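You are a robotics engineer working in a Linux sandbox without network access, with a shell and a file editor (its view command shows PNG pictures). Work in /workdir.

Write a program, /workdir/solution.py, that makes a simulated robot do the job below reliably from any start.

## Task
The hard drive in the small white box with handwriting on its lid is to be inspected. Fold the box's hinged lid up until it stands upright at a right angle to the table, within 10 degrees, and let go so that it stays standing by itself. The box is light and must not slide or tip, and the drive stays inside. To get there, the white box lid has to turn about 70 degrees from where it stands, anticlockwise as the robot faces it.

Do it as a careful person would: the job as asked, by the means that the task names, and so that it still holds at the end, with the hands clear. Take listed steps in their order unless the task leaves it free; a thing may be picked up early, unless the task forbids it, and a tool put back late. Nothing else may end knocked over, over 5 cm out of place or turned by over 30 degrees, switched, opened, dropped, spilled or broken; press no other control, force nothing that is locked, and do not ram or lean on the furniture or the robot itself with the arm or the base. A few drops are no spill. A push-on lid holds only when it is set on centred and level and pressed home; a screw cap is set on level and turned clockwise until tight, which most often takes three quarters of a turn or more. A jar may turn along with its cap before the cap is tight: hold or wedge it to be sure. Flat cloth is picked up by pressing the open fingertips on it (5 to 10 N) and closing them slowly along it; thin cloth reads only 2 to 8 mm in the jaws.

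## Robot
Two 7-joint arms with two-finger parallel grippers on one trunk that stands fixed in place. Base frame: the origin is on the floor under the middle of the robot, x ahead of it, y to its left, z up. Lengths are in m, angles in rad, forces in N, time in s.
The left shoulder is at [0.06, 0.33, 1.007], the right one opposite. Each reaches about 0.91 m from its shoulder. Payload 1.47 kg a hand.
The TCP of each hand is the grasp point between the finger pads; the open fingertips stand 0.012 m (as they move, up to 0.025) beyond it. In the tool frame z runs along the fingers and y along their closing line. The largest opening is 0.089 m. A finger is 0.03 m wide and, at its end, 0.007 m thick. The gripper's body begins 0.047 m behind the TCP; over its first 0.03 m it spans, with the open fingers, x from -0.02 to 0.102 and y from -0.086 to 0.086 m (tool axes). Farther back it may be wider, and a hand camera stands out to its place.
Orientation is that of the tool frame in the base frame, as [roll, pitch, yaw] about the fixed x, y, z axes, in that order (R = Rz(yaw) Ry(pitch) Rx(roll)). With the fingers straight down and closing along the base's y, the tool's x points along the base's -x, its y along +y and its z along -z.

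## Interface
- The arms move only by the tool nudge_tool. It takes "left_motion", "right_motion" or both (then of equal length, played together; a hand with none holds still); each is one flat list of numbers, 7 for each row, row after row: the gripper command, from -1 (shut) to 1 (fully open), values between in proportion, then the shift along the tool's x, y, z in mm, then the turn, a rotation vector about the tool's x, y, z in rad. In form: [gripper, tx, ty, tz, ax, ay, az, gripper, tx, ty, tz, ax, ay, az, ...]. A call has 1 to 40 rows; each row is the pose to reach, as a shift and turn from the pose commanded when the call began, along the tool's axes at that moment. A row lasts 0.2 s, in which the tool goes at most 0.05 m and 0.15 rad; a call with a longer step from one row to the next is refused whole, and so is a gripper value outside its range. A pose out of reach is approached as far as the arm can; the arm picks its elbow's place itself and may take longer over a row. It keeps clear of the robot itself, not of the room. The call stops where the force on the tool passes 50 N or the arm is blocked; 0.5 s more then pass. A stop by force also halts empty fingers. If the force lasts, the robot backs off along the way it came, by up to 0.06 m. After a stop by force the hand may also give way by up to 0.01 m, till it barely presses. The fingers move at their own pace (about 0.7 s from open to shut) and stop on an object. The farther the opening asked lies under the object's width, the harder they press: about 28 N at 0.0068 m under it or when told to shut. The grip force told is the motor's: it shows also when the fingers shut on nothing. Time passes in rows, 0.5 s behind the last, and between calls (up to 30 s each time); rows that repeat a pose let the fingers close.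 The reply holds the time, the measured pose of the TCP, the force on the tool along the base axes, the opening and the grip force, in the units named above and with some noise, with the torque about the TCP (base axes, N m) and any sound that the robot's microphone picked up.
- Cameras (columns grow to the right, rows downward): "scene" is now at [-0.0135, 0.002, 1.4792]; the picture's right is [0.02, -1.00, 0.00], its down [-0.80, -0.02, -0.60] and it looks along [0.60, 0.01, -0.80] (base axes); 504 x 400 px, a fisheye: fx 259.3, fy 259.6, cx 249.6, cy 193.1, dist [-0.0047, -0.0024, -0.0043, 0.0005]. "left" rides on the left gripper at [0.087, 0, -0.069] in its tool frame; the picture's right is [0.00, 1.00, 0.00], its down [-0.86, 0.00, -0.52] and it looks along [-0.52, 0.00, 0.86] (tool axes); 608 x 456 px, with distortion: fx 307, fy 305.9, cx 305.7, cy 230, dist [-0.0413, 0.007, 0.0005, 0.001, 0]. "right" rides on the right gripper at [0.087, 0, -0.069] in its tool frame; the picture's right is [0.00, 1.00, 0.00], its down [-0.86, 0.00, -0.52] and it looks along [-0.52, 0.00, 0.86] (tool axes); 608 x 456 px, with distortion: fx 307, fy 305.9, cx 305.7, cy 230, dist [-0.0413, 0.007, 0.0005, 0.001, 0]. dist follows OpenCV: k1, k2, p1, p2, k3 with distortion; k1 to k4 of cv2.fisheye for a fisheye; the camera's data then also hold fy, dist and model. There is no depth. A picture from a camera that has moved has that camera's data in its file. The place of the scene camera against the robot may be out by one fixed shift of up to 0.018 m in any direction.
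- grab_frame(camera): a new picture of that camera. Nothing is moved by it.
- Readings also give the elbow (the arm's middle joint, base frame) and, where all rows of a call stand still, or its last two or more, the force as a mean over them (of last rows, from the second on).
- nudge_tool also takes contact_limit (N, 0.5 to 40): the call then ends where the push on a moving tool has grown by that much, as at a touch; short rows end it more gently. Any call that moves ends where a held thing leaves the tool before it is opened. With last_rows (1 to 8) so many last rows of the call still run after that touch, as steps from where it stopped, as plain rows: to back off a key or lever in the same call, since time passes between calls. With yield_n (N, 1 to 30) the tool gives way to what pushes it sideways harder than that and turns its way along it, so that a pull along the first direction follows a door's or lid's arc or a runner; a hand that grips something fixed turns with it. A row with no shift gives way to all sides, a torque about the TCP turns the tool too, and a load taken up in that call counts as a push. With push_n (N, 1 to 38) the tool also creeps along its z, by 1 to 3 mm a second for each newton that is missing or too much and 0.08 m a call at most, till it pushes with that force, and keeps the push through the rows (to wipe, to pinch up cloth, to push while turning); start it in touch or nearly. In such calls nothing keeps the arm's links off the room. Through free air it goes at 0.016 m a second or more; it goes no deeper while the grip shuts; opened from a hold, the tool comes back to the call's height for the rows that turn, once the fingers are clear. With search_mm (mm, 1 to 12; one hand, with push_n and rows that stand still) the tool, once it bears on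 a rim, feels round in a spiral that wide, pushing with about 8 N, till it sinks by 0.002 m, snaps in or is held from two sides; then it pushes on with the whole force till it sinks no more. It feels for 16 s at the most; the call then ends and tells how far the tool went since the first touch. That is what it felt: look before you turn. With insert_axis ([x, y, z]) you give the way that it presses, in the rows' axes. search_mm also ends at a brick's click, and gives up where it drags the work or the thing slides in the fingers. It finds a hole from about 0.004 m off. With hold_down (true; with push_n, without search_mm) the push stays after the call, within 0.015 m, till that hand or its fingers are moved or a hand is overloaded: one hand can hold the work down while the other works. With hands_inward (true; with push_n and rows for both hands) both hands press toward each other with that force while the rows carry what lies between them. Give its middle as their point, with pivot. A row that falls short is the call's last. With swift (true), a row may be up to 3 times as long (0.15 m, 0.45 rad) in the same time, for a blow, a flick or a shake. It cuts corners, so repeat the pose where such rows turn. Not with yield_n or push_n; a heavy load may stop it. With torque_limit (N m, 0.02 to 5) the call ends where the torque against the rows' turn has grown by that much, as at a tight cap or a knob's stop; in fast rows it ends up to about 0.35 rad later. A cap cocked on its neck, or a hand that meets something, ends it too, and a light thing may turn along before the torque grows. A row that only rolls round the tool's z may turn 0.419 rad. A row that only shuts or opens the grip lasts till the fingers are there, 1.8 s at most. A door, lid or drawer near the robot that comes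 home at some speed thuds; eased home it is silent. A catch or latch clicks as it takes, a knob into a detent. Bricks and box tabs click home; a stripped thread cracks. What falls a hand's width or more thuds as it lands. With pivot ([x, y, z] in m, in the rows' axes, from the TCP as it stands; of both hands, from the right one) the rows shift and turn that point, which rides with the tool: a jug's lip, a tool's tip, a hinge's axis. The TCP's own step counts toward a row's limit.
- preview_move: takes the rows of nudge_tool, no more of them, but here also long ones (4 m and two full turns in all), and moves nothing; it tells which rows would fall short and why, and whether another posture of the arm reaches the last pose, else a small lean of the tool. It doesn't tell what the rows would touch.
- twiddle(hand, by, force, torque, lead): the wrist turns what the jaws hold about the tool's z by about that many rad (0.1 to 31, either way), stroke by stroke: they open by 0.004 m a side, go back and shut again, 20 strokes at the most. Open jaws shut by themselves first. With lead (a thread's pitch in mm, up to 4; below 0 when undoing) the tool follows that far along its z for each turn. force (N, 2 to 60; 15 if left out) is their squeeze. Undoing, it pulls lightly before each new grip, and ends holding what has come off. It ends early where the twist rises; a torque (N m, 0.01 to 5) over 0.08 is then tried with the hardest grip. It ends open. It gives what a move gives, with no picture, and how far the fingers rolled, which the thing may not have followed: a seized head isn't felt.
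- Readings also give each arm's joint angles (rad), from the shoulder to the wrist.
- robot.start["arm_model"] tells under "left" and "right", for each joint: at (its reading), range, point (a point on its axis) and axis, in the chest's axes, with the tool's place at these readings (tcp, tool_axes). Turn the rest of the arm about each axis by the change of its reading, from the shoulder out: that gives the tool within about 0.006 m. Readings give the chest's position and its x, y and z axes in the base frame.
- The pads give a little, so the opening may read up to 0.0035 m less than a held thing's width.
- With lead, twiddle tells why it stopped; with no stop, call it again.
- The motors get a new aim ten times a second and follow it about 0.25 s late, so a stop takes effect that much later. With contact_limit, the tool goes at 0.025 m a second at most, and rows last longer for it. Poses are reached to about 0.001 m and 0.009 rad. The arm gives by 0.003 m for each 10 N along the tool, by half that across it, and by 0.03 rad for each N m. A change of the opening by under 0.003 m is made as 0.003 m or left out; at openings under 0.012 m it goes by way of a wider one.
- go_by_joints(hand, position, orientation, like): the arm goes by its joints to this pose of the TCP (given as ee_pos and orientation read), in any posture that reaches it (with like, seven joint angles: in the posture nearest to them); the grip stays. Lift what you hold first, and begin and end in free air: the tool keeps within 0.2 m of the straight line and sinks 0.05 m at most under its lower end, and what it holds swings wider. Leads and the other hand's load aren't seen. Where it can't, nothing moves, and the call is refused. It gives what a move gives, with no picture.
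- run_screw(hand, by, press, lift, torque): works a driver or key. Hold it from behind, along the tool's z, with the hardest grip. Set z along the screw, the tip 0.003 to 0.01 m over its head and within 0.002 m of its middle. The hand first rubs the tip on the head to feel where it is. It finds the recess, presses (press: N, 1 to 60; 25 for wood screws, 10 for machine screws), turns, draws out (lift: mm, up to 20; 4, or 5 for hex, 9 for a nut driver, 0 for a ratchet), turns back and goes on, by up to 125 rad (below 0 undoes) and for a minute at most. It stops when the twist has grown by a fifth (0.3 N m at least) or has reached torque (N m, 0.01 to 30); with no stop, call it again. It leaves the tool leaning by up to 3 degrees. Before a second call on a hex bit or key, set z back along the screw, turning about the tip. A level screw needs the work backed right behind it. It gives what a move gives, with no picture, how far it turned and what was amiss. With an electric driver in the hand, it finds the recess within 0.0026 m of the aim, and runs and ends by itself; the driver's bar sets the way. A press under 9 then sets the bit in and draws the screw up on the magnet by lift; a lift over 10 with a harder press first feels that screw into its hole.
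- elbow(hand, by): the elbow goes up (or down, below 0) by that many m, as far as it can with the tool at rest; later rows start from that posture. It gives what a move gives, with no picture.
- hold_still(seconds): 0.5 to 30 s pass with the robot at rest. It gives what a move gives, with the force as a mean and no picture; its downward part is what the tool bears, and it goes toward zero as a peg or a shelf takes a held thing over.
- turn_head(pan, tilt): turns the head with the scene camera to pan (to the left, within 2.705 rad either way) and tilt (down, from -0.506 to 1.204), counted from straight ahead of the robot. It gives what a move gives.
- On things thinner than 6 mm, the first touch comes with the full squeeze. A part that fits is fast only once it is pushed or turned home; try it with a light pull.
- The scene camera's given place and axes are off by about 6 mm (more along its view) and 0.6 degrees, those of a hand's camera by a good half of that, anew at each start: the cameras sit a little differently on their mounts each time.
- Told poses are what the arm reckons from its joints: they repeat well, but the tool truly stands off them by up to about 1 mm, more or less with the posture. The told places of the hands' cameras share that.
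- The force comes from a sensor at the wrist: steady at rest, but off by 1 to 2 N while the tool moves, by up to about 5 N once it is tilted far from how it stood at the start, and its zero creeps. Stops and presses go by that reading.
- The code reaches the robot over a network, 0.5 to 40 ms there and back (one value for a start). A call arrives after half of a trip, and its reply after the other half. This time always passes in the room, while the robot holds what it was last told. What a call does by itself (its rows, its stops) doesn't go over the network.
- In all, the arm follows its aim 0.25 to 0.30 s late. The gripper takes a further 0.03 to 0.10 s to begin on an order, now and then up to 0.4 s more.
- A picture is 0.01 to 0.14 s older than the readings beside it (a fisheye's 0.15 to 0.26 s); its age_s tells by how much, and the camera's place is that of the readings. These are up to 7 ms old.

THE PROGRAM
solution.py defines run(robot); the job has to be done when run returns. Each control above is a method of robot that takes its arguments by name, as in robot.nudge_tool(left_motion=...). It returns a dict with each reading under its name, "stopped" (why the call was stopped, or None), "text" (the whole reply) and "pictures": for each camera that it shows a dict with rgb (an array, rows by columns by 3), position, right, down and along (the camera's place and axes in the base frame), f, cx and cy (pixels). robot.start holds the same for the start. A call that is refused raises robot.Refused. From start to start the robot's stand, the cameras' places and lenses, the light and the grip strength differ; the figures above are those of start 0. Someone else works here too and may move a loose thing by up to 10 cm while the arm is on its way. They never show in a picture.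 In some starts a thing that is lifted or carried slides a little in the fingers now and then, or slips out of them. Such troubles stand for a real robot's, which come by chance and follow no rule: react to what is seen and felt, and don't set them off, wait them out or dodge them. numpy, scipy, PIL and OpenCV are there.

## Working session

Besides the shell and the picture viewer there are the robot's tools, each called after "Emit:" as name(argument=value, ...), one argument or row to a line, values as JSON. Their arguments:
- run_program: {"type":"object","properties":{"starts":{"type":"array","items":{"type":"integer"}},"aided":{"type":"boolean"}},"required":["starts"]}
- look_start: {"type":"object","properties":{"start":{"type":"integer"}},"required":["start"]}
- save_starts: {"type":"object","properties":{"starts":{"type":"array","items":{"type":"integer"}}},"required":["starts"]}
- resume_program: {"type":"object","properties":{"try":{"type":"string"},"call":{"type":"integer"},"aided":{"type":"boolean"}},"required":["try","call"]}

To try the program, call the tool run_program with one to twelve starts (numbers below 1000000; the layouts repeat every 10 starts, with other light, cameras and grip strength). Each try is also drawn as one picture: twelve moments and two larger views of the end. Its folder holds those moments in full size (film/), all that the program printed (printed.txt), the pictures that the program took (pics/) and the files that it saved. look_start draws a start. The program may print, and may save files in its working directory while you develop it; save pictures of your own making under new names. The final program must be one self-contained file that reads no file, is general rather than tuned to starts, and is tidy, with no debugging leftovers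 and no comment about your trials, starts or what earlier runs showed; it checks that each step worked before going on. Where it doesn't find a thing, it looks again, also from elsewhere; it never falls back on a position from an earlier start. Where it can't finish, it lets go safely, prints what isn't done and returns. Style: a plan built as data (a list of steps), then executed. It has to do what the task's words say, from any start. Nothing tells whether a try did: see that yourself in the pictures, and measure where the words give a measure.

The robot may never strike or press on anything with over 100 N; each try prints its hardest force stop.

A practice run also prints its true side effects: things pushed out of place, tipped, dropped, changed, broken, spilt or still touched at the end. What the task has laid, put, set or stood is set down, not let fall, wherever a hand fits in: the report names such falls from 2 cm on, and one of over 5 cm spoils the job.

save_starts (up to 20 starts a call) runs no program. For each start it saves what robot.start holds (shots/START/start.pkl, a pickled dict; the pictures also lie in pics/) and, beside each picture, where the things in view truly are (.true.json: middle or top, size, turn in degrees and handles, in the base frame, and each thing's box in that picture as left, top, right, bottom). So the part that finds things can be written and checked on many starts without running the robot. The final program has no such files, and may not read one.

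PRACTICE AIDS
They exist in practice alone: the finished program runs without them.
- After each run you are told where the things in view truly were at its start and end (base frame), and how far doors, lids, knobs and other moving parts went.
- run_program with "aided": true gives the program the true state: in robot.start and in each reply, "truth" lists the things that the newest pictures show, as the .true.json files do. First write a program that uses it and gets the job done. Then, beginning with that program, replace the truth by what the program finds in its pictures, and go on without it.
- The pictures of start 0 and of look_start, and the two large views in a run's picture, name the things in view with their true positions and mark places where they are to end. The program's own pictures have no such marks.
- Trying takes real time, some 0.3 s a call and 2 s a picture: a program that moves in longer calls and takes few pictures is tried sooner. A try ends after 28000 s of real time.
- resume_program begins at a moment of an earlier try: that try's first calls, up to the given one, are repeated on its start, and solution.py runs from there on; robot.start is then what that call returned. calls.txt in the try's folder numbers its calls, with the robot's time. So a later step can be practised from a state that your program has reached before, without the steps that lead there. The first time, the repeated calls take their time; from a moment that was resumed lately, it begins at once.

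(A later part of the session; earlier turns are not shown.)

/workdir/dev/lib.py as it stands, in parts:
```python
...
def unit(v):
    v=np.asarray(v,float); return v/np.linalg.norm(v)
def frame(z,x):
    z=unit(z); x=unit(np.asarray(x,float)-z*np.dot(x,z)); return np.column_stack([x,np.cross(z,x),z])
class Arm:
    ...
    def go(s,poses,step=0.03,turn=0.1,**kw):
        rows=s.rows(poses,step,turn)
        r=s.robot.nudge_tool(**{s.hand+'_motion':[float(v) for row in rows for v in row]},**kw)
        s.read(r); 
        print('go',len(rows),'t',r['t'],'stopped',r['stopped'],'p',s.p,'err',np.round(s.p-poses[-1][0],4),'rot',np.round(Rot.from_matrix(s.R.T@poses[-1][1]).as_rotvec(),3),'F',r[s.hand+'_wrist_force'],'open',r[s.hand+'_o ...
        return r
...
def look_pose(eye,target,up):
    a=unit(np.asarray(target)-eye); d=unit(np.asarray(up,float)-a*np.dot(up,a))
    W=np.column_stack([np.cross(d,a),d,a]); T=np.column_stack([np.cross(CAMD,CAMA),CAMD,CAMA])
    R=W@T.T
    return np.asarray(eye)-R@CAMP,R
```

View /workdir/dev/v.png

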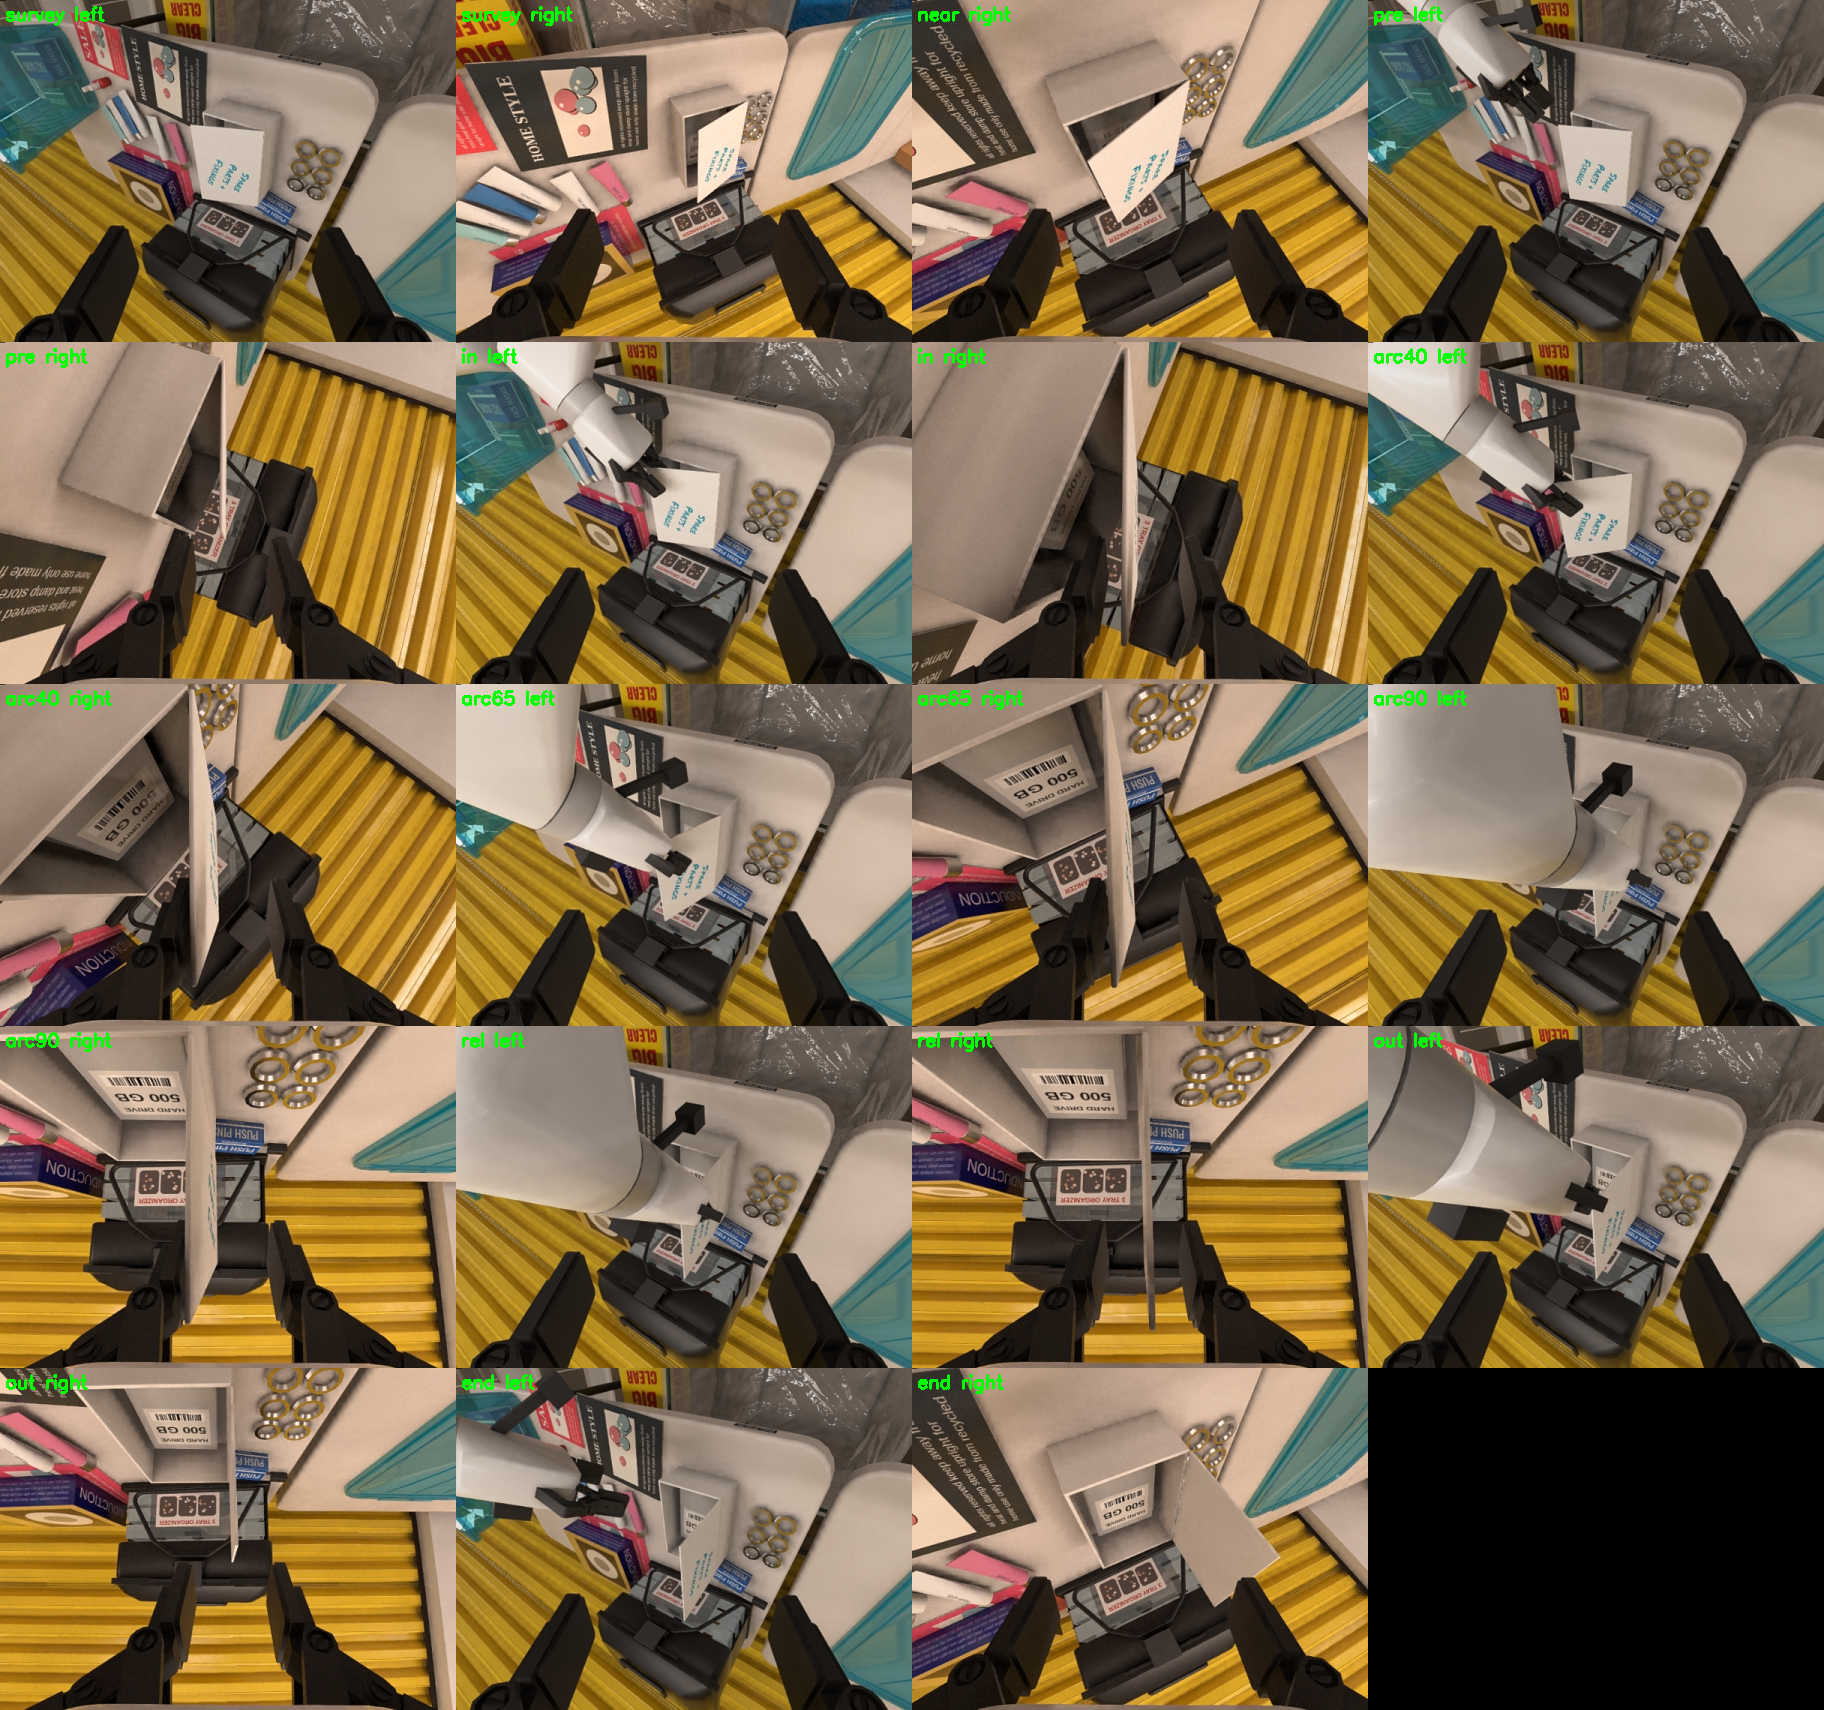

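View /workdir/runs/004_start0/film.png

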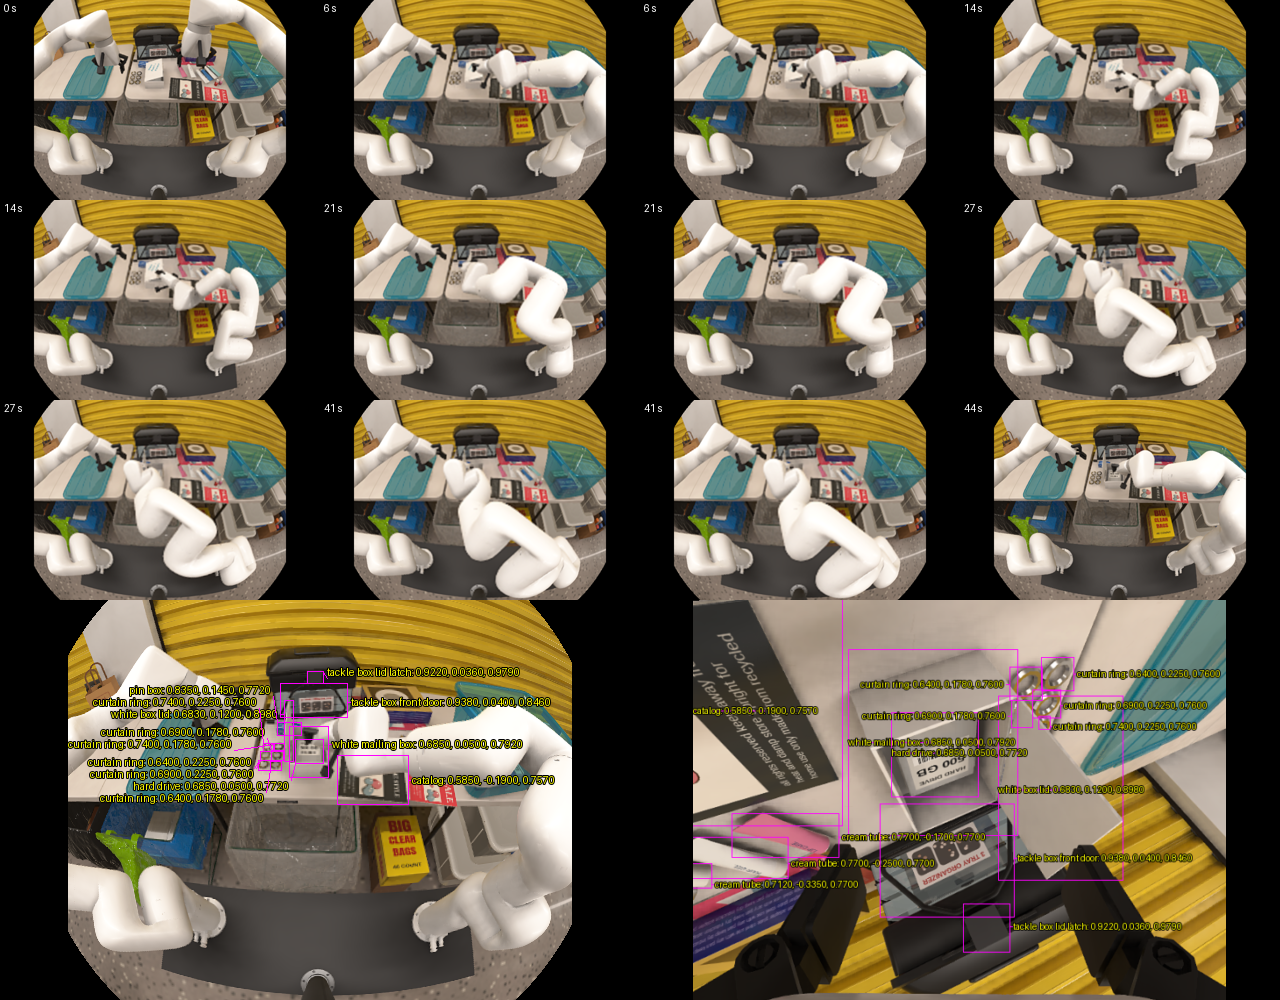

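```bash
cd /workdir; cat > dev/kin.py <<'EOF'
import pickle,numpy as np
from scipy.spatial.transform import Rotation as Rot
from lib import *
S=pickle.load(open('/workdir/shots/0/start.pkl','rb'))
def fk(q,hand='right'):
    m=S['arm_model'][hand]; R=np.eye(3); t=np.zeros(3); pts=[];axs=[]
    for i in range(7):
        a=np.array(m['axis'][i]); p=np.array(m['point'][i])
        pts.append(R@p+t); axs.append(R@a)
        Ri=Rot.from_rotvec(unit(a)*(q[i]-m['at'][i])).as_matrix()
        t=t+R@(p-Ri@p); R=R@Ri
    off=np.array([0,0,1.007])
    p=R@np.array(m['tcp'])+t; Rt=R@np.array(m['tool_axes']).T
    J=np.array([np.r_[np.cross(a,p-x),a] for a,x in zip(axs,pts)]).T
    return p+off,Rt,J,np.array(pts)+off
def ik(q,p,R,hand='right',it=60):
    q=np.array(q,float)
    for _ in range(it):
        pc,Rc,J,pts=fk(q,hand)
        e=np.r_[p-pc,Rot.from_matrix(R@Rc.T).as_rotvec()]
        dq=J.T@np.linalg.solve(J@J.T+1e-5*np.eye(6),e)
        dq*=min(1,0.2/max(1e-9,np.abs(dq).max()))
        q+=dq
        if np.linalg.norm(e)<1e-5: break
    return q,np.linalg.norm(e),pts
if __name__=='__main__':
    print(fk([-0.185, 0.976, 0.775, 2.211, -0.201, -1.052, -2.433])[3].round(3))
    print(fk([1.396, 0.583, -0.627, 1.93, 1.051, -0.194, -3.081])[3].round(3))
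    for P in ([0.683,0.117,0.831],[0.733,0.017,0.831],[0.83,0.067,0.831],[0.6,0.1,0.831]):
      for a0,a1 in ((40,40),(40,10),(30,0),(40,65)):
        P=np.array(P); u,v,w=np.array([[1,0,0],[0,-1,0],[0,0,1.]])
        q=np.array([-0.185, 0.976, 0.775, 2.211, -0.201, -1.052, -2.433]); print('P',P,a0,a1)
        for t in np.arange(20,90.1,2.5):
            a=np.radians(a0+(a1-a0)*(t-20)/70); th=np.radians(t)
            r=np.cos(th)*v+np.sin(th)*w; n=-np.sin(th)*v+np.cos(th)*w
            z=np.cos(a)*u-np.sin(a)*r; x=-np.sin(a)*u-np.cos(a)*r
            q,e,pts=ik(q,P-0.0875*u+0.115*r+0.02*n,frame(z,x))
            if t in (20,55,90): print('  ',t,q.round(2),round(e,4),'wrist',pts[5].round(2),'elbow',pts[3].round(2))
EOF
cd dev; python3 kin.py
```

```text
[[ 0.06  -0.33   1.007]
 [ 0.06  -0.33   1.007]
 [ 0.299 -0.375  1.171]
 [ 0.326 -0.342  1.14 ]
 [ 0.378 -0.124  0.87 ]
 [ 0.378 -0.124  0.87 ]
 [ 0.488 -0.086  0.91 ]]
[[ 0.06  -0.33   1.007]
 [ 0.06  -0.33   1.007]
 [ 0.088 -0.171  1.252]
 [ 0.125 -0.142  1.228]
 [ 0.362  0.029  1.033]
 [ 0.362  0.029  1.033]
 [ 0.485  0.038  1.031]]
P [0.683 0.117 0.831] 40 40
   20.0 [-0.14  0.94  0.79  2.22 -0.1  -1.08 -2.45] 0.0 wrist [ 0.37 -0.11  0.88] elbow [ 0.32 -0.33  1.15]
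   55.0 [ 0.47  0.52  0.45  1.99  0.93 -0.6  -3.21] 0.0 wrist [0.36 0.01 1.02] elbow [ 0.22 -0.23  1.24]
   90.0 [ 0.89  1.32  0.79  0.28  1.58 -1.26 -5.08] 0.0149 wrist [0.41 0.2  1.11] elbow [ 0.23 -0.09  1.07]
P [0.683 0.117 0.831] 40 10
   20.0 [-0.14  0.94  0.79  2.22 -0.1  -1.08 -2.45] 0.0 wrist [ 0.37 -0.11  0.88] elbow [ 0.32 -0.33  1.15]
   55.0 [ 0.45  0.74  0.58  1.91  0.86 -1.04 -3.22] 0.0 wrist [0.34 0.05 0.97] elbow [ 0.25 -0.2   1.19]
   90.0 [ 0.89  1.12  0.34  1.15  1.16 -1.23 -4.1 ] 0.0 wrist [0.34 0.2  0.95] elbow [ 0.23 -0.1   1.09]
P [0.683 0.117 0.831] 30 0
   20.0 [-0.01  0.99  0.78  2.16  0.1  -1.27 -2.53] 0.0 wrist [ 0.35 -0.06  0.87] elbow [ 0.33 -0.29  1.14]
   55.0 [ 0.46  0.91  0.65  1.79  0.79 -1.29 -3.26] 0.0 wrist [0.34 0.08 0.93] elbow [ 0.28 -0.19  1.15]
   90.0 [ 0.87  1.23  0.38  1.1   0.93 -1.37 -4.01] 0.0 wrist [0.35 0.2  0.9 ] elbow [ 0.23 -0.09  1.06]
P [0.683 0.117 0.831] 40 65
   20.0 [-0.14  0.94  0.79  2.22 -0.1  -1.08 -2.45] 0.0 wrist [ 0.37 -0.11  0.88] elbow [ 0.32 -0.33  1.15]
   55.0 [ 0.6   0.39  0.16  2.04  0.66 -0.19 -2.92] 0.0 wrist [ 0.39 -0.03  1.05] elbow [ 0.19 -0.23  1.26]
   90.0 [ 1.29  0.77 -0.74  1.33  0.24  0.88 -2.48] 0.0 wrist [0.44 0.09 1.14] elbow [ 0.16 -0.12  1.19]
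P [0.733 0.017 0.831] 40 40
   20.0 [-0.43  0.94  0.76  2.21 -0.42 -0.93 -2.33] 0.0 wrist [ 0.42 -0.21  0.88] elbow [ 0.31 -0.41  1.15]
   55.0 [ 0.19  0.44  0.41  2.17  0.39 -0.5  -2.83] 0.0 wrist [ 0.41 -0.11  1.01] elbow [ 0.22 -0.28  1.25]
   90.0 [ 1.67  1.02 -1.24  1.8   0.9   0.31 -2.94] 0.0 wrist [0.41 0.02 1.05] elbow [ 0.08 -0.07  1.15]
P [0.733 0.017 0.831] 40 10
   20.0 [-0.43  0.94  0.76  2.21 -0.42 -0.93 -2.33] 0.0 wrist [ 0.42 -0.21  0.88] elbow [ 0.31 -0.41  1.15]
   55.0 [ 0.23  0.62  0.5   2.11  0.58 -0.92 -3.01] 0.0 wrist [ 0.39 -0.06  0.96] elbow [ 0.26 -0.26  1.22]
   90.0 [ 0.7   0.9   0.26  1.6   1.   -1.15 -3.81] 0.0 wrist [0.39 0.08 0.93] elbow [ 0.25 -0.15  1.15]
P [0.733 0.017 0.831] 30 0
   20.0 [-0.28  0.95  0.73  2.21 -0.17 -1.14 -2.43] 0.0 wrist [ 0.4  -0.17  0.87] elbow [ 0.32 -0.37  1.15]
   55.0 [ 0.23  0.79  0.58  2.01  0.6  -1.2  -3.1 ] 0.0 wrist [ 0.39 -0.03  0.93] elbow [ 0.29 -0.25  1.18]
   90.0 [ 0.63  1.03  0.34  1.54  0.79 -1.36 -3.77] 0.0 wrist [0.4  0.08 0.88] elbow [ 0.27 -0.15  1.11]
P [0.733 0.017 0.831] 40 65
   20.0 [-0.43  0.94  0.76  2.21 -0.42 -0.93 -2.33] 0.0 wrist [ 0.42 -0.21  0.88] elbow [ 0.31 -0.41  1.15]
   55.0 [-0.1   0.41  0.56  2.13 -0.14 -0.18 -2.45] 0.0 wrist [ 0.45 -0.16  1.04] elbow [ 0.22 -0.32  1.26]
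   90.0 [ 0.55  0.53  0.09  1.5  -0.42  0.79 -2.27] 0.0 wrist [ 0.5  -0.02  1.15] elbow [ 0.22 -0.22  1.23]
P [0.83  0.067 0.831] 40 40
   20.0 [-0.27  1.12  0.77  1.76 -0.4  -0.69 -2.34] 0.0 wrist [ 0.52 -0.16  0.88] elbow [ 0.34 -0.37  1.1 ]
   55.0 [ 0.48  0.69  0.05  1.69  0.3  -0.27 -2.68] 0.0 wrist [ 0.51 -0.07  1.  ] elbow [ 0.26 -0.22  1.2 ]
   90.0 [ 1.17  1.02 -0.88  1.27  0.24  0.39 -2.47] 0.0 wrist [0.52 0.04 1.06] elbow [ 0.2  -0.1   1.13]
P [0.83  0.067 0.831] 40 10
   20.0 [-0.27  1.12  0.77  1.76 -0.4  -0.69 -2.34] 0.0 wrist [ 0.52 -0.16  0.88] elbow [ 0.34 -0.37  1.1 ]
   55.0 [ 0.55  0.82  0.13  1.6   0.69 -0.63 -3.03] 0.0 wrist [ 0.49 -0.01  0.96] elbow [ 0.27 -0.19  1.17]
   90.0 [ 0.86  1.33 -0.11  0.65  1.54 -0.8  -4.32] 0.0181 wrist [0.5  0.15 0.97] elbow [ 0.26 -0.11  1.  ]
P [0.83  0.067 0.831] 30 0
   20.0 [-0.12  1.11  0.71  1.75 -0.13 -0.89 -2.45] 0.0 wrist [ 0.5  -0.12  0.87] elbow [ 0.34 -0.33  1.1 ]
   55.0 [ 0.45  0.98  0.36  1.46  0.71 -0.91 -3.22] 0.0 wrist [0.48 0.03 0.93] elbow [ 0.3  -0.19  1.13]
   90.0 [ 0.95  1.45 -0.42  0.65  1.54 -0.8  -4.03] 0.0191 wrist [0.49 0.14 0.91] elbow [ 0.26 -0.11  0.97]
P [0.83  0.067 0.831] 40 65
   20.0 [-0.27  1.12  0.77  1.76 -0.4  -0.69 -2.34] 0.0 wrist [ 0.52 -0.16  0.88] elbow [ 0.34 -0.37  1.1 ]
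   55.0 [ 0.12  0.7   0.39  1.62 -0.2   0.02 -2.41] 0.0 wrist [ 0.55 -0.12  1.04] elbow [ 0.28 -0.28  1.2 ]
   90.0 [ 0.64  1.29 -0.26  0.22  0.01  1.28 -2.53] 0.0079 wrist [0.58 0.04 1.14] elbow [ 0.3  -0.16  1.07]
P [0.6   0.1   0.831] 40 40
   20.0 [-0.15  0.88  0.83  2.49 -0.04 -1.3  -2.46] 0.0 wrist [ 0.29 -0.12  0.88] elbow [ 0.31 -0.33  1.17]
   55.0 [ 0.28  0.42  0.76  2.27  0.94 -0.78 -3.15] 0.0 wrist [ 0.27 -0.01  1.02] elbow [ 0.2  -0.25  1.26]
   90.0 [ 0.75  0.86  0.64  1.28  1.68 -1.2  -4.48] 0.0 wrist [0.31 0.19 1.09] elbow [ 0.22 -0.14  1.17]
P [0.6   0.1   0.831] 40 10
   20.0 [-0.15  0.88  0.83  2.49 -0.04 -1.3  -2.46] 0.0 wrist [ 0.29 -0.12  0.88] elbow [ 0.31 -0.33  1.17]
   55.0 [ 0.37  0.67  0.77  2.17  0.89 -1.24 -3.15] 0.0 wrist [0.26 0.03 0.97] elbow [ 0.24 -0.22  1.21]
   90.0 [ 0.82  0.98  0.52  1.54  1.09 -1.47 -3.94] 0.0 wrist [0.26 0.17 0.94] elbow [ 0.22 -0.11  1.13]
P [0.6   0.1   0.831] 30 0
   20.0 [-0.01  0.95  0.82  2.41  0.15 -1.5  -2.52] 0.0 wrist [ 0.27 -0.08  0.87] elbow [ 0.32 -0.29  1.15]
   55.0 [ 0.42  0.85  0.78  2.05  0.82 -1.51 -3.18] 0.0 wrist [0.25 0.06 0.93] elbow [ 0.27 -0.2   1.17]
   90.0 [ 0.82  1.09  0.51  1.5   0.92 -1.61 -3.88] 0.0 wrist [0.27 0.17 0.89] elbow [ 0.23 -0.11  1.1 ]
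P [0.6   0.1   0.831] 40 65
   20.0 [-0.15  0.88  0.83  2.49 -0.04 -1.3  -2.46] 0.0 wrist [ 0.29 -0.12  0.88] elbow [ 0.31 -0.33  1.17]
   55.0 [ 0.36  0.23  0.54  2.29  0.89 -0.35 -3.08] 0.0 wrist [ 0.3  -0.04  1.06] elbow [ 0.15 -0.27  1.28]
   90.0 [ 1.8   0.78 -1.2   1.69  0.53  0.84 -2.61] 0.0 wrist [0.35 0.08 1.14] elbow [ 0.06 -0.11  1.2 ]
```

```bash
cd /workdir; cat dev/lib.py > solution.py; cat >> solution.py <<'EOF'
def run(robot):
    def tr(r,n): 
        x=[t for t in r['truth'] if t['name']==n]
        return x[0] if x else None
    log=[]; st={}
    A=Arm(robot,'right'); L=Arm(robot,'left')
    def snap(tag,cams=('left','right')):
        for c in cams:
            g=robot.grab_frame(camera=c); g['tag']=tag; g['hands']={'left':(L.p,L.R),'right':(A.p,A.R)}; log.append(g)
            l=tr(g,'white box lid'); b=tr(g,'white mailing box')
            print(tag,c,l and (l['now'],l['pivot']),b and (b['centre'],b['yaw'],b['tilt']))
            if l:
                st['P']=np.array(l['pivot']); st['psi']=np.arctan2(-l['axis'][1],-l['axis'][0]); st['th']=l['now']
            if b: st['psi']=np.radians((b['yaw']+90)%180-90)
    def axes():
        psi=st['psi']; return np.array([np.cos(psi),np.sin(psi),0]),np.array([np.sin(psi),-np.cos(psi),0]),np.array([0,0,1.])
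    a=np.radians(50)
    def pose(th,back=0,up=0):
        u,v,w=axes(); t0=np.radians(20); r0=np.cos(t0)*v+np.sin(t0)*w; n0=-np.sin(t0)*v+np.cos(t0)*w
        z=np.cos(a)*u-np.sin(a)*r0; x=-np.sin(a)*u-np.cos(a)*r0
        th=np.radians(th); r=np.cos(th)*v+np.sin(th)*w
        C=st['P']+(-0.1025+0.03)*u+0.108*r
        return C-0.015*x-0.012*z+0.0445*n0-back*z+up*w,frame(z,x),1.0
    def settle(arm,poses,**kw): 
        r=arm.go(poses+[poses[-1]]*2,**kw); print('   q',r[arm.hand+'_joint angles']); return r
    settle(L,[(*look_pose(np.array([0.36,0.27,1.17]),np.array([0.76,0.0,0.8]),[1,0,0]),1.0)])
    settle(A,[(*look_pose(np.array([0.34,-0.12,1.17]),np.array([0.76,0.0,0.8]),[1,0,0]),1.0)])
    snap('survey')
    u,v,w=axes()
    settle(L,[(*look_pose(st['P']-0.28*u-0.22*v+0.29*w,st['P']+0.05*v+0.03*u+0.02*w,[0,0,1]),1.0)])
    settle(A,[pose(11,0.12,0.10)])
    snap('hover')
    settle(A,[pose(11,0.08,0.0)])
    snap('pre')
    settle(A,[pose(11)],step=0.01,contact_limit=3)
    snap('in')
    settle(A,[pose(t) for t in np.linspace(11,90,24)],contact_limit=3)
    snap('top')
    settle(A,[pose(90,0.12,0.0)],step=0.02)
    snap('out')
    settle(A,[pose(11,0.12,0.10)])
    snap('end')
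    pickle.dump(log,open('log.pkl','wb'))
EOF
```

```text
(no output)
```

Emit:
run_program(
  starts=[0,1,2,3,4,5,6,7,8,9,10,11],
  aided=true,
)

```text
start 0: the program ran to its end; ended at 28 s after 23 calls; force stops 0; side effects: none; picture: runs/005_start0/film.png
truly, at the start (base frame, m): white box lid middle [0.685, 0.054, 0.855], turned to 20.0 degrees (shut 0.0, open 170.0); curtain ring middle [0.64, 0.225, 0.76], turned -90.0 degrees; curtain ring middle [0.64, 0.178, 0.76], turned -90.0 degrees; curtain ring middle [0.69, 0.225, 0.76], turned -90.0 degrees; curtain ring middle [0.69, 0.178, 0.76], turned -90.0 degrees
truly, at the end (base frame, m): white box lid middle [0.683, 0.117, 0.898], turned to 89.8 degrees (shut 0.0, open 170.0); catalog middle [0.585, -0.19, 0.757], turned -96.0 degrees; white mailing box middle [0.685, 0.05, 0.792], turned -178.0 degrees; hard drive middle [0.685, 0.05, 0.772], turned -90.0 degrees; cream tube middle [0.77, -0.17, 0.77], turned -165.0 degrees; curtain ring middle [0.64, 0.225, 0.76], turned -90.0 degrees; curtain ring middle [0.64, 0.178, 0.76], turned -90.0 degrees; cream tube middle [0.77, -0.25, 0.77], turned -170.0 degrees; curtain ring middle [0.69, 0.225, 0.76], turned -90.0 degrees; tackle box lid latch middle [0.922, 0.036, 0.979], turned to 0.0 degrees (shut 0.0, open 90.0); cream tube middle [0.712, -0.335, 0.77], turned -152.0 degrees; curtain ring middle [0.69, 0.178, 0.76], turned -90.0 degrees; curtain ring middle [0.74, 0.178, 0.76], turned -90.0 degrees; curtain ring middle [0.74, 0.225, 0.76], turned -90.0 degrees; catalog middle [0.535, -0.42, 0.757], turned -98.0 degrees; cream tube middle [0.74, -0.376, 0.77], turned -152.0 degrees
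truly, parts that move: white box lid turns from 0 (shut) to 170 (open) degrees: 20 at the start, 20 to 89.8 on the way, 89.8 at the end; tackle box lid latch turns from 0 (shut) to 90 (open) degrees: 0 at the start, 0 to 0 on the way, 0 at the end; tackle box front door turns from 0 (shut) to 92 (open) degrees: 0 at the start, 0 to 0 on the way, 0 at the end
001  0.   ] F [-0.2, 0.1, 0.1] open 0.0889 []
   q [0.881, -0.452, -0.328, 2.128, -0.042, 1.04, -2.527]
survey left (20.0, [0.683, 0.117, 0.831]) None
survey right (20.0, [0.683, 0.117, 0.831]) None
go 11 t 7.2 stopped None p [0.4802 0.26   1.0966] err [-0.0001  0.0001  0.0001] rot [-0.     0.006  0.003] F [-0.1, -0.1, 0.0] open 0.0889 []
   q [1.513, -1.107, -0.897, 2.201, -0.848, 1.309, -3.009]
go 12 t 10.2 stopped None p [ 0.5428 -0.082   1.0307] err [-0.0003  0.0002 -0.0006] rot [-0.    -0.    -0.004] F [-0.9, 0.7, -1.0] open 0.0889 []
   q [1.946, -0.909, -1.464, 2.611, 0.03, -0.489, -2.766]
hover left (20.0, [0.683, 0.117, 0.831]) ([0.685, 0.05, 0.792], -178.0, 0)
hover right (20.0, [0.683, 0.117, 0.831]) ([0.685, 0.05, 0.792], -178.0, 0)
go 6 t 12.0 stopped None p [ 0.5697 -0.0539  0.9211] err [ 0.001  -0.0007  0.0003] rot [0.002 0.004 0.   ] F [-0.8, 0.7, -1.0] open 0.0889 []
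   q [2.344, -1.038, -1.958, 2.471, -0.316, -0.703, -2.674]
pre left (20.0, [0.683, 0.117, 0.831]) ([0.685, 0.05, 0.792], -178.0, 0)
pre right (20.0, [0.683, 0.117, 0.831]) ([0.685, 0.05, 0.792], -178.0, 0)
go 11 t 16.3 stopped None p [0.6176 0.0066 0.9001] err [-0.0005  0.0004  0.0002] rot [ 0.004 -0.004  0.001] F [-0.9, 0.7, -1.0] open 0.0889 []
   q [2.609, -1.138, -2.039, 2.197, -0.267, -0.674, -2.698]
in left (20.0, [0.683, 0.117, 0.831]) ([0.685, 0.05, 0.792], -178.0, 0)
in right (20.0, [0.683, 0.117, 0.831]) ([0.685, 0.05, 0.792], -178.0, 0)
go 26 t 23.6 stopped None p [0.6147 0.1122 0.9868] err [ 0.0003  0.0001 -0.0005] rot [-0.004  0.005  0.006] F [-0.9, 0.4, -1.2] open 0.0889 []
   q [2.943, -0.881, -2.058, 2.007, 0.077, -0.627, -2.639]
top left (89.7, [0.683, 0.117, 0.831]) ([0.685, 0.05, 0.792], -178.0, 0)
top right (89.7, [0.683, 0.117, 0.831]) ([0.685, 0.05, 0.792], -178.0, 0)
go 9 t 26.0 stopped None p [0.54   0.023  1.0186] err [-0.0003 -0.0001 -0.0001] rot [-0.004 -0.005 -0.003] F [-0.8, 0.8, -1.2] open 0.0889 []
   q [2.449, -0.705, -1.744, 2.452, 0.002, -0.674, -2.522]
out left (89.8, [0.683, 0.117, 0.831]) ([0.685, 0.05, 0.792], -178.0, 0)
out right (89.8, [0.683, 0.117, 0.831]) ([0.685, 0.05, 0.792], -178.0, 0)
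go 6 t 27.9 stopped None p [ 0.5442 -0.0831  1.0309] err [ 0.0002 -0.0003 -0.0004] rot [ 0.007  0.    -0.002] F [-0.6, 0.8, -1.1] open 0.0889 []
   q [1.941, -0.84, -1.539, 2.602, -0.208, -0.489, -2.539]
end left (89.8, [0.683, 0.117, 0.831]) ([0.685, 0.05, 0.792], -178.0, 0)
end right (89.8, [0.683, 0.117, 0.831]) ([0.685, 0.05, 0.792], -178.0, 0)

start 1: the program ran to its end; ended at 27 s after 23 calls; force stops 0; side effects: none; picture: runs/005_start1/film.png
truly, at the start (base frame, m): white box lid middle [0.735, -0.046, 0.855], turned to 20.0 degrees (shut 0.0, open 170.0); catalog middle [0.635, -0.29, 0.757], turned -96.0 degrees
truly, at the end (base frame, m): white box lid middle [0.733, 0.017, 0.898], turned to 89.6 degrees (shut 0.0, open 170.0); catalog middle [0.635, -0.29, 0.757], turned -96.0 degrees; white mailing box middle [0.735, -0.05, 0.792], turned -178.0 degrees; hard drive middle [0.735, -0.05, 0.772], turned -90.0 degrees; cream tube middle [0.819, -0.27, 0.77], turned -165.0 degrees; curtain ring middle [0.69, 0.125, 0.76], turned -90.0 degrees; curtain ring middle [0.69, 0.078, 0.76], turned -90.0 degrees; cream tube middle [0.819, -0.35, 0.77], turned -170.0 degrees; curtain ring middle [0.74, 0.125, 0.76], turned -90.0 degrees; tackle box lid latch middle [0.972, -0.064, 0.979], turned to 0.0 degrees (shut 0.0, open 90.0); cream tube middle [0.761, -0.435, 0.77], turned -152.0 degrees; curtain ring middle [0.74, 0.078, 0.76], turned -90.0 degrees; curtain ring middle [0.79, 0.078, 0.76], turned -90.0 degrees; curtain ring middle [0.79, 0.125, 0.76], turned -90.0 degrees; catalog middle [0.585, -0.52, 0.757], turned -98.0 degrees; cream tube middle [0.789, -0.476, 0.77], turned -152.0 degrees
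truly, parts that move: white box lid turns from 0 (shut) to 170 (open) degrees: 20 at the start, 20 to 89.6 on the way, 89.6 at the end; tackle box lid latch turns from 0 (shut) to 90 (open) degrees: 0 at the start, 0 to 0 on the way, 0 at the end; tackle box front door turns from 0 (shut) to 92 (open) degrees: 0 at the start, 0 to 0 on the way, 0 at the end
0, -0.1, 0.0] open 0.0888 []
   q [1.682, -0.759, -0.831, 2.091, -0.602, 1.203, -2.103]
survey left (20.0, [0.733, 0.017, 0.831]) None
survey right (20.0, [0.733, 0.017, 0.831]) None
go 11 t 7.2 stopped None p [0.5305 0.1595 1.0971] err [ 0.0002 -0.0004  0.0006] rot [-0.002  0.002 -0.   ] F [0.5, 0.4, -1.7] open 0.0888 []
   q [1.723, -0.737, -1.075, 2.037, -0.696, 1.077, -2.993]
go 12 t 10.2 stopped None p [ 0.5934 -0.1831  1.0315] err [ 0.0003 -0.0009  0.0002] rot [0.007 0.002 0.003] F [0.8, -0.1, -0.4] open 0.0888 []
   q [1.747, -1.082, -1.663, 2.393, -1.012, -0.159, -2.059]
hover left (20.0, [0.733, 0.017, 0.831]) ([0.735, -0.05, 0.792], -178.0, 0)
hover right (20.0, [0.733, 0.017, 0.831]) ([0.735, -0.05, 0.792], -178.0, 0)
go 6 t 12.0 stopped None p [ 0.6182 -0.1528  0.9208] err [-0.0005  0.0004 -0.    ] rot [-0.005 -0.001  0.001] F [0.9, 0.2, -0.4] open 0.0888 []
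   q [2.105, -1.072, -2.054, 2.293, -0.96, -0.445, -2.199]
pre left (20.0, [0.733, 0.017, 0.831]) ([0.735, -0.05, 0.792], -178.0, 0)
pre right (20.0, [0.733, 0.017, 0.831]) ([0.735, -0.05, 0.792], -178.0, 0)
go 11 t 16.2 stopped None p [ 0.6684 -0.0944  0.8999] err [ 0.0003 -0.0006  0.    ] rot [ 0.001  0.002 -0.004] F [0.7, 0.2, -0.5] open 0.0888 []
   q [2.393, -1.141, -2.138, 2.072, -0.826, -0.475, -2.251]
in left (20.0, [0.733, 0.017, 0.831]) ([0.735, -0.05, 0.792], -178.0, 0)
in right (20.0, [0.733, 0.017, 0.831]) ([0.735, -0.05, 0.792], -178.0, 0)
go 26 t 23.4 stopped None p [0.6642 0.0117 0.9874] err [-0.0002 -0.0004  0.0001] rot [-0.002  0.003  0.008] F [0.6, 0.0, -0.6] open 0.0888 []
   q [2.693, -0.848, -2.157, 2.021, -0.478, -0.503, -2.196]
top left (89.6, [0.733, 0.017, 0.831]) ([0.735, -0.05, 0.792], -178.0, 0)
top right (89.6, [0.733, 0.017, 0.831]) ([0.735, -0.05, 0.792], -178.0, 0)
go 8 t 25.6 stopped None p [ 0.5901 -0.0765  1.0184] err [-0.0002  0.0004 -0.0003] rot [ 0.001  0.004 -0.003] F [0.9, 0.2, -0.8] open 0.0888 []
   q [2.182, -0.696, -1.894, 2.386, -0.684, -0.529, -2.042]
out left (89.6, [0.733, 0.017, 0.831]) ([0.735, -0.05, 0.792], -178.0, 0)
out right (89.6, [0.733, 0.017, 0.831]) ([0.735, -0.05, 0.792], -178.0, 0)
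go 6 t 27.4 stopped None p [ 0.5945 -0.1833  1.0318] err [ 0.0005 -0.0005  0.0005] rot [ 0.002  0.001 -0.001] F [0.6, 0.1, -0.7] open 0.0888 []
   q [1.747, -1.108, -1.658, 2.375, -1.061, -0.126, -2.025]
end left (89.6, [0.733, 0.017, 0.831]) ([0.735, -0.05, 0.792], -178.0, 0)
end right (89.6, [0.733, 0.017, 0.831]) ([0.735, -0.05, 0.792], -178.0, 0)

start 2: the program ran to its end; ended at 27 s after 23 calls; force stops 0; side effects: none; picture: runs/005_start2/film.png
truly, at the start (base frame, m): white box lid middle [0.735, 0.004, 0.855], turned to 20.0 degrees (shut 0.0, open 170.0)
truly, at the end (base frame, m): white box lid middle [0.733, 0.068, 0.898], turned to 90.4 degrees (shut 0.0, open 170.0); catalog middle [0.635, -0.24, 0.757], turned -96.0 degrees; white mailing box middle [0.735, 0.0, 0.792], turned -178.0 degrees; hard drive middle [0.735, 0.0, 0.772], turned -90.0 degrees; cream tube middle [0.819, -0.22, 0.77], turned -165.0 degrees; curtain ring middle [0.69, 0.175, 0.76], turned -90.0 degrees; curtain ring middle [0.69, 0.128, 0.76], turned -90.0 degrees; cream tube middle [0.819, -0.3, 0.77], turned -170.0 degrees; curtain ring middle [0.74, 0.175, 0.76], turned -90.0 degrees; tackle box lid latch middle [0.972, -0.014, 0.979], turned to 0.0 degrees (shut 0.0, open 90.0); cream tube middle [0.761, -0.385, 0.77], turned -152.0 degrees; curtain ring middle [0.74, 0.128, 0.76], turned -90.0 degrees; curtain ring middle [0.79, 0.128, 0.76], turned -90.0 degrees; curtain ring middle [0.79, 0.175, 0.76], turned -90.0 degrees; catalog middle [0.585, -0.47, 0.757], turned -98.0 degrees; cream tube middle [0.789, -0.426, 0.77], turned -152.0 degrees
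truly, parts that move: white box lid turns from 0 (shut) to 170 (open) degrees: 20 at the start, 20 to 90.4 on the way, 90.4 at the end; tackle box lid latch turns from 0 (shut) to 90 (open) degrees: 0 at the start, 0 to 0 on the way, 0 at the end; tackle box front door turns from 0 (shut) to 92 (open) degrees: 0 at the start, 0 to 0 on the way, 0 at the end
003  0.002  0.002] F [-0.1, 0.4, -0.3] open 0.0889 []
   q [0.935, -0.463, -0.368, 2.129, -0.073, 1.04, -2.505]
survey left (20.0, [0.733, 0.067, 0.831]) None
survey right (20.0, [0.733, 0.067, 0.831]) None
go 11 t 7.1 stopped None p [0.53   0.209  1.0971] err [-0.0003 -0.0009  0.0006] rot [-0.001  0.002 -0.003] F [-0.6, 0.1, 0.3] open 0.0889 []
   q [1.71, -0.935, -1.044, 2.049, -0.838, 1.211, -2.991]
go 12 t 10.1 stopped None p [ 0.5937 -0.1312  1.0305] err [ 0.0006  0.001  -0.0008] rot [ 0.    -0.002 -0.001] F [-0.8, 0.3, 0.0] open 0.0889 []
   q [1.883, -1.026, -1.494, 2.478, 0.073, -0.295, -2.941]
hover left (20.0, [0.733, 0.067, 0.831]) ([0.735, 0.0, 0.792], -178.0, 0)
hover right (20.0, [0.733, 0.067, 0.831]) ([0.735, 0.0, 0.792], -178.0, 0)
go 6 t 11.8 stopped None p [ 0.618  -0.1029  0.9205] err [-0.0007  0.0003 -0.0003] rot [-0.001  0.003 -0.   ] F [-0.4, 0.6, -0.1] open 0.0889 []
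   q [2.199, -1.143, -1.932, 2.353, -0.438, -0.487, -2.677]
pre left (20.0, [0.733, 0.067, 0.831]) ([0.735, 0.0, 0.792], -178.0, 0)
pre right (20.0, [0.733, 0.067, 0.831]) ([0.735, 0.0, 0.792], -178.0, 0)
go 11 t 16.1 stopped None p [ 0.668  -0.0441  0.9005] err [-0.0001 -0.0003  0.0006] rot [-0.001  0.004 -0.003] F [-0.5, 0.2, -0.1] open 0.0889 []
   q [2.477, -1.216, -2.007, 2.093, -0.384, -0.489, -2.688]
in left (20.0, [0.733, 0.067, 0.831]) ([0.735, 0.0, 0.792], -178.0, 0)
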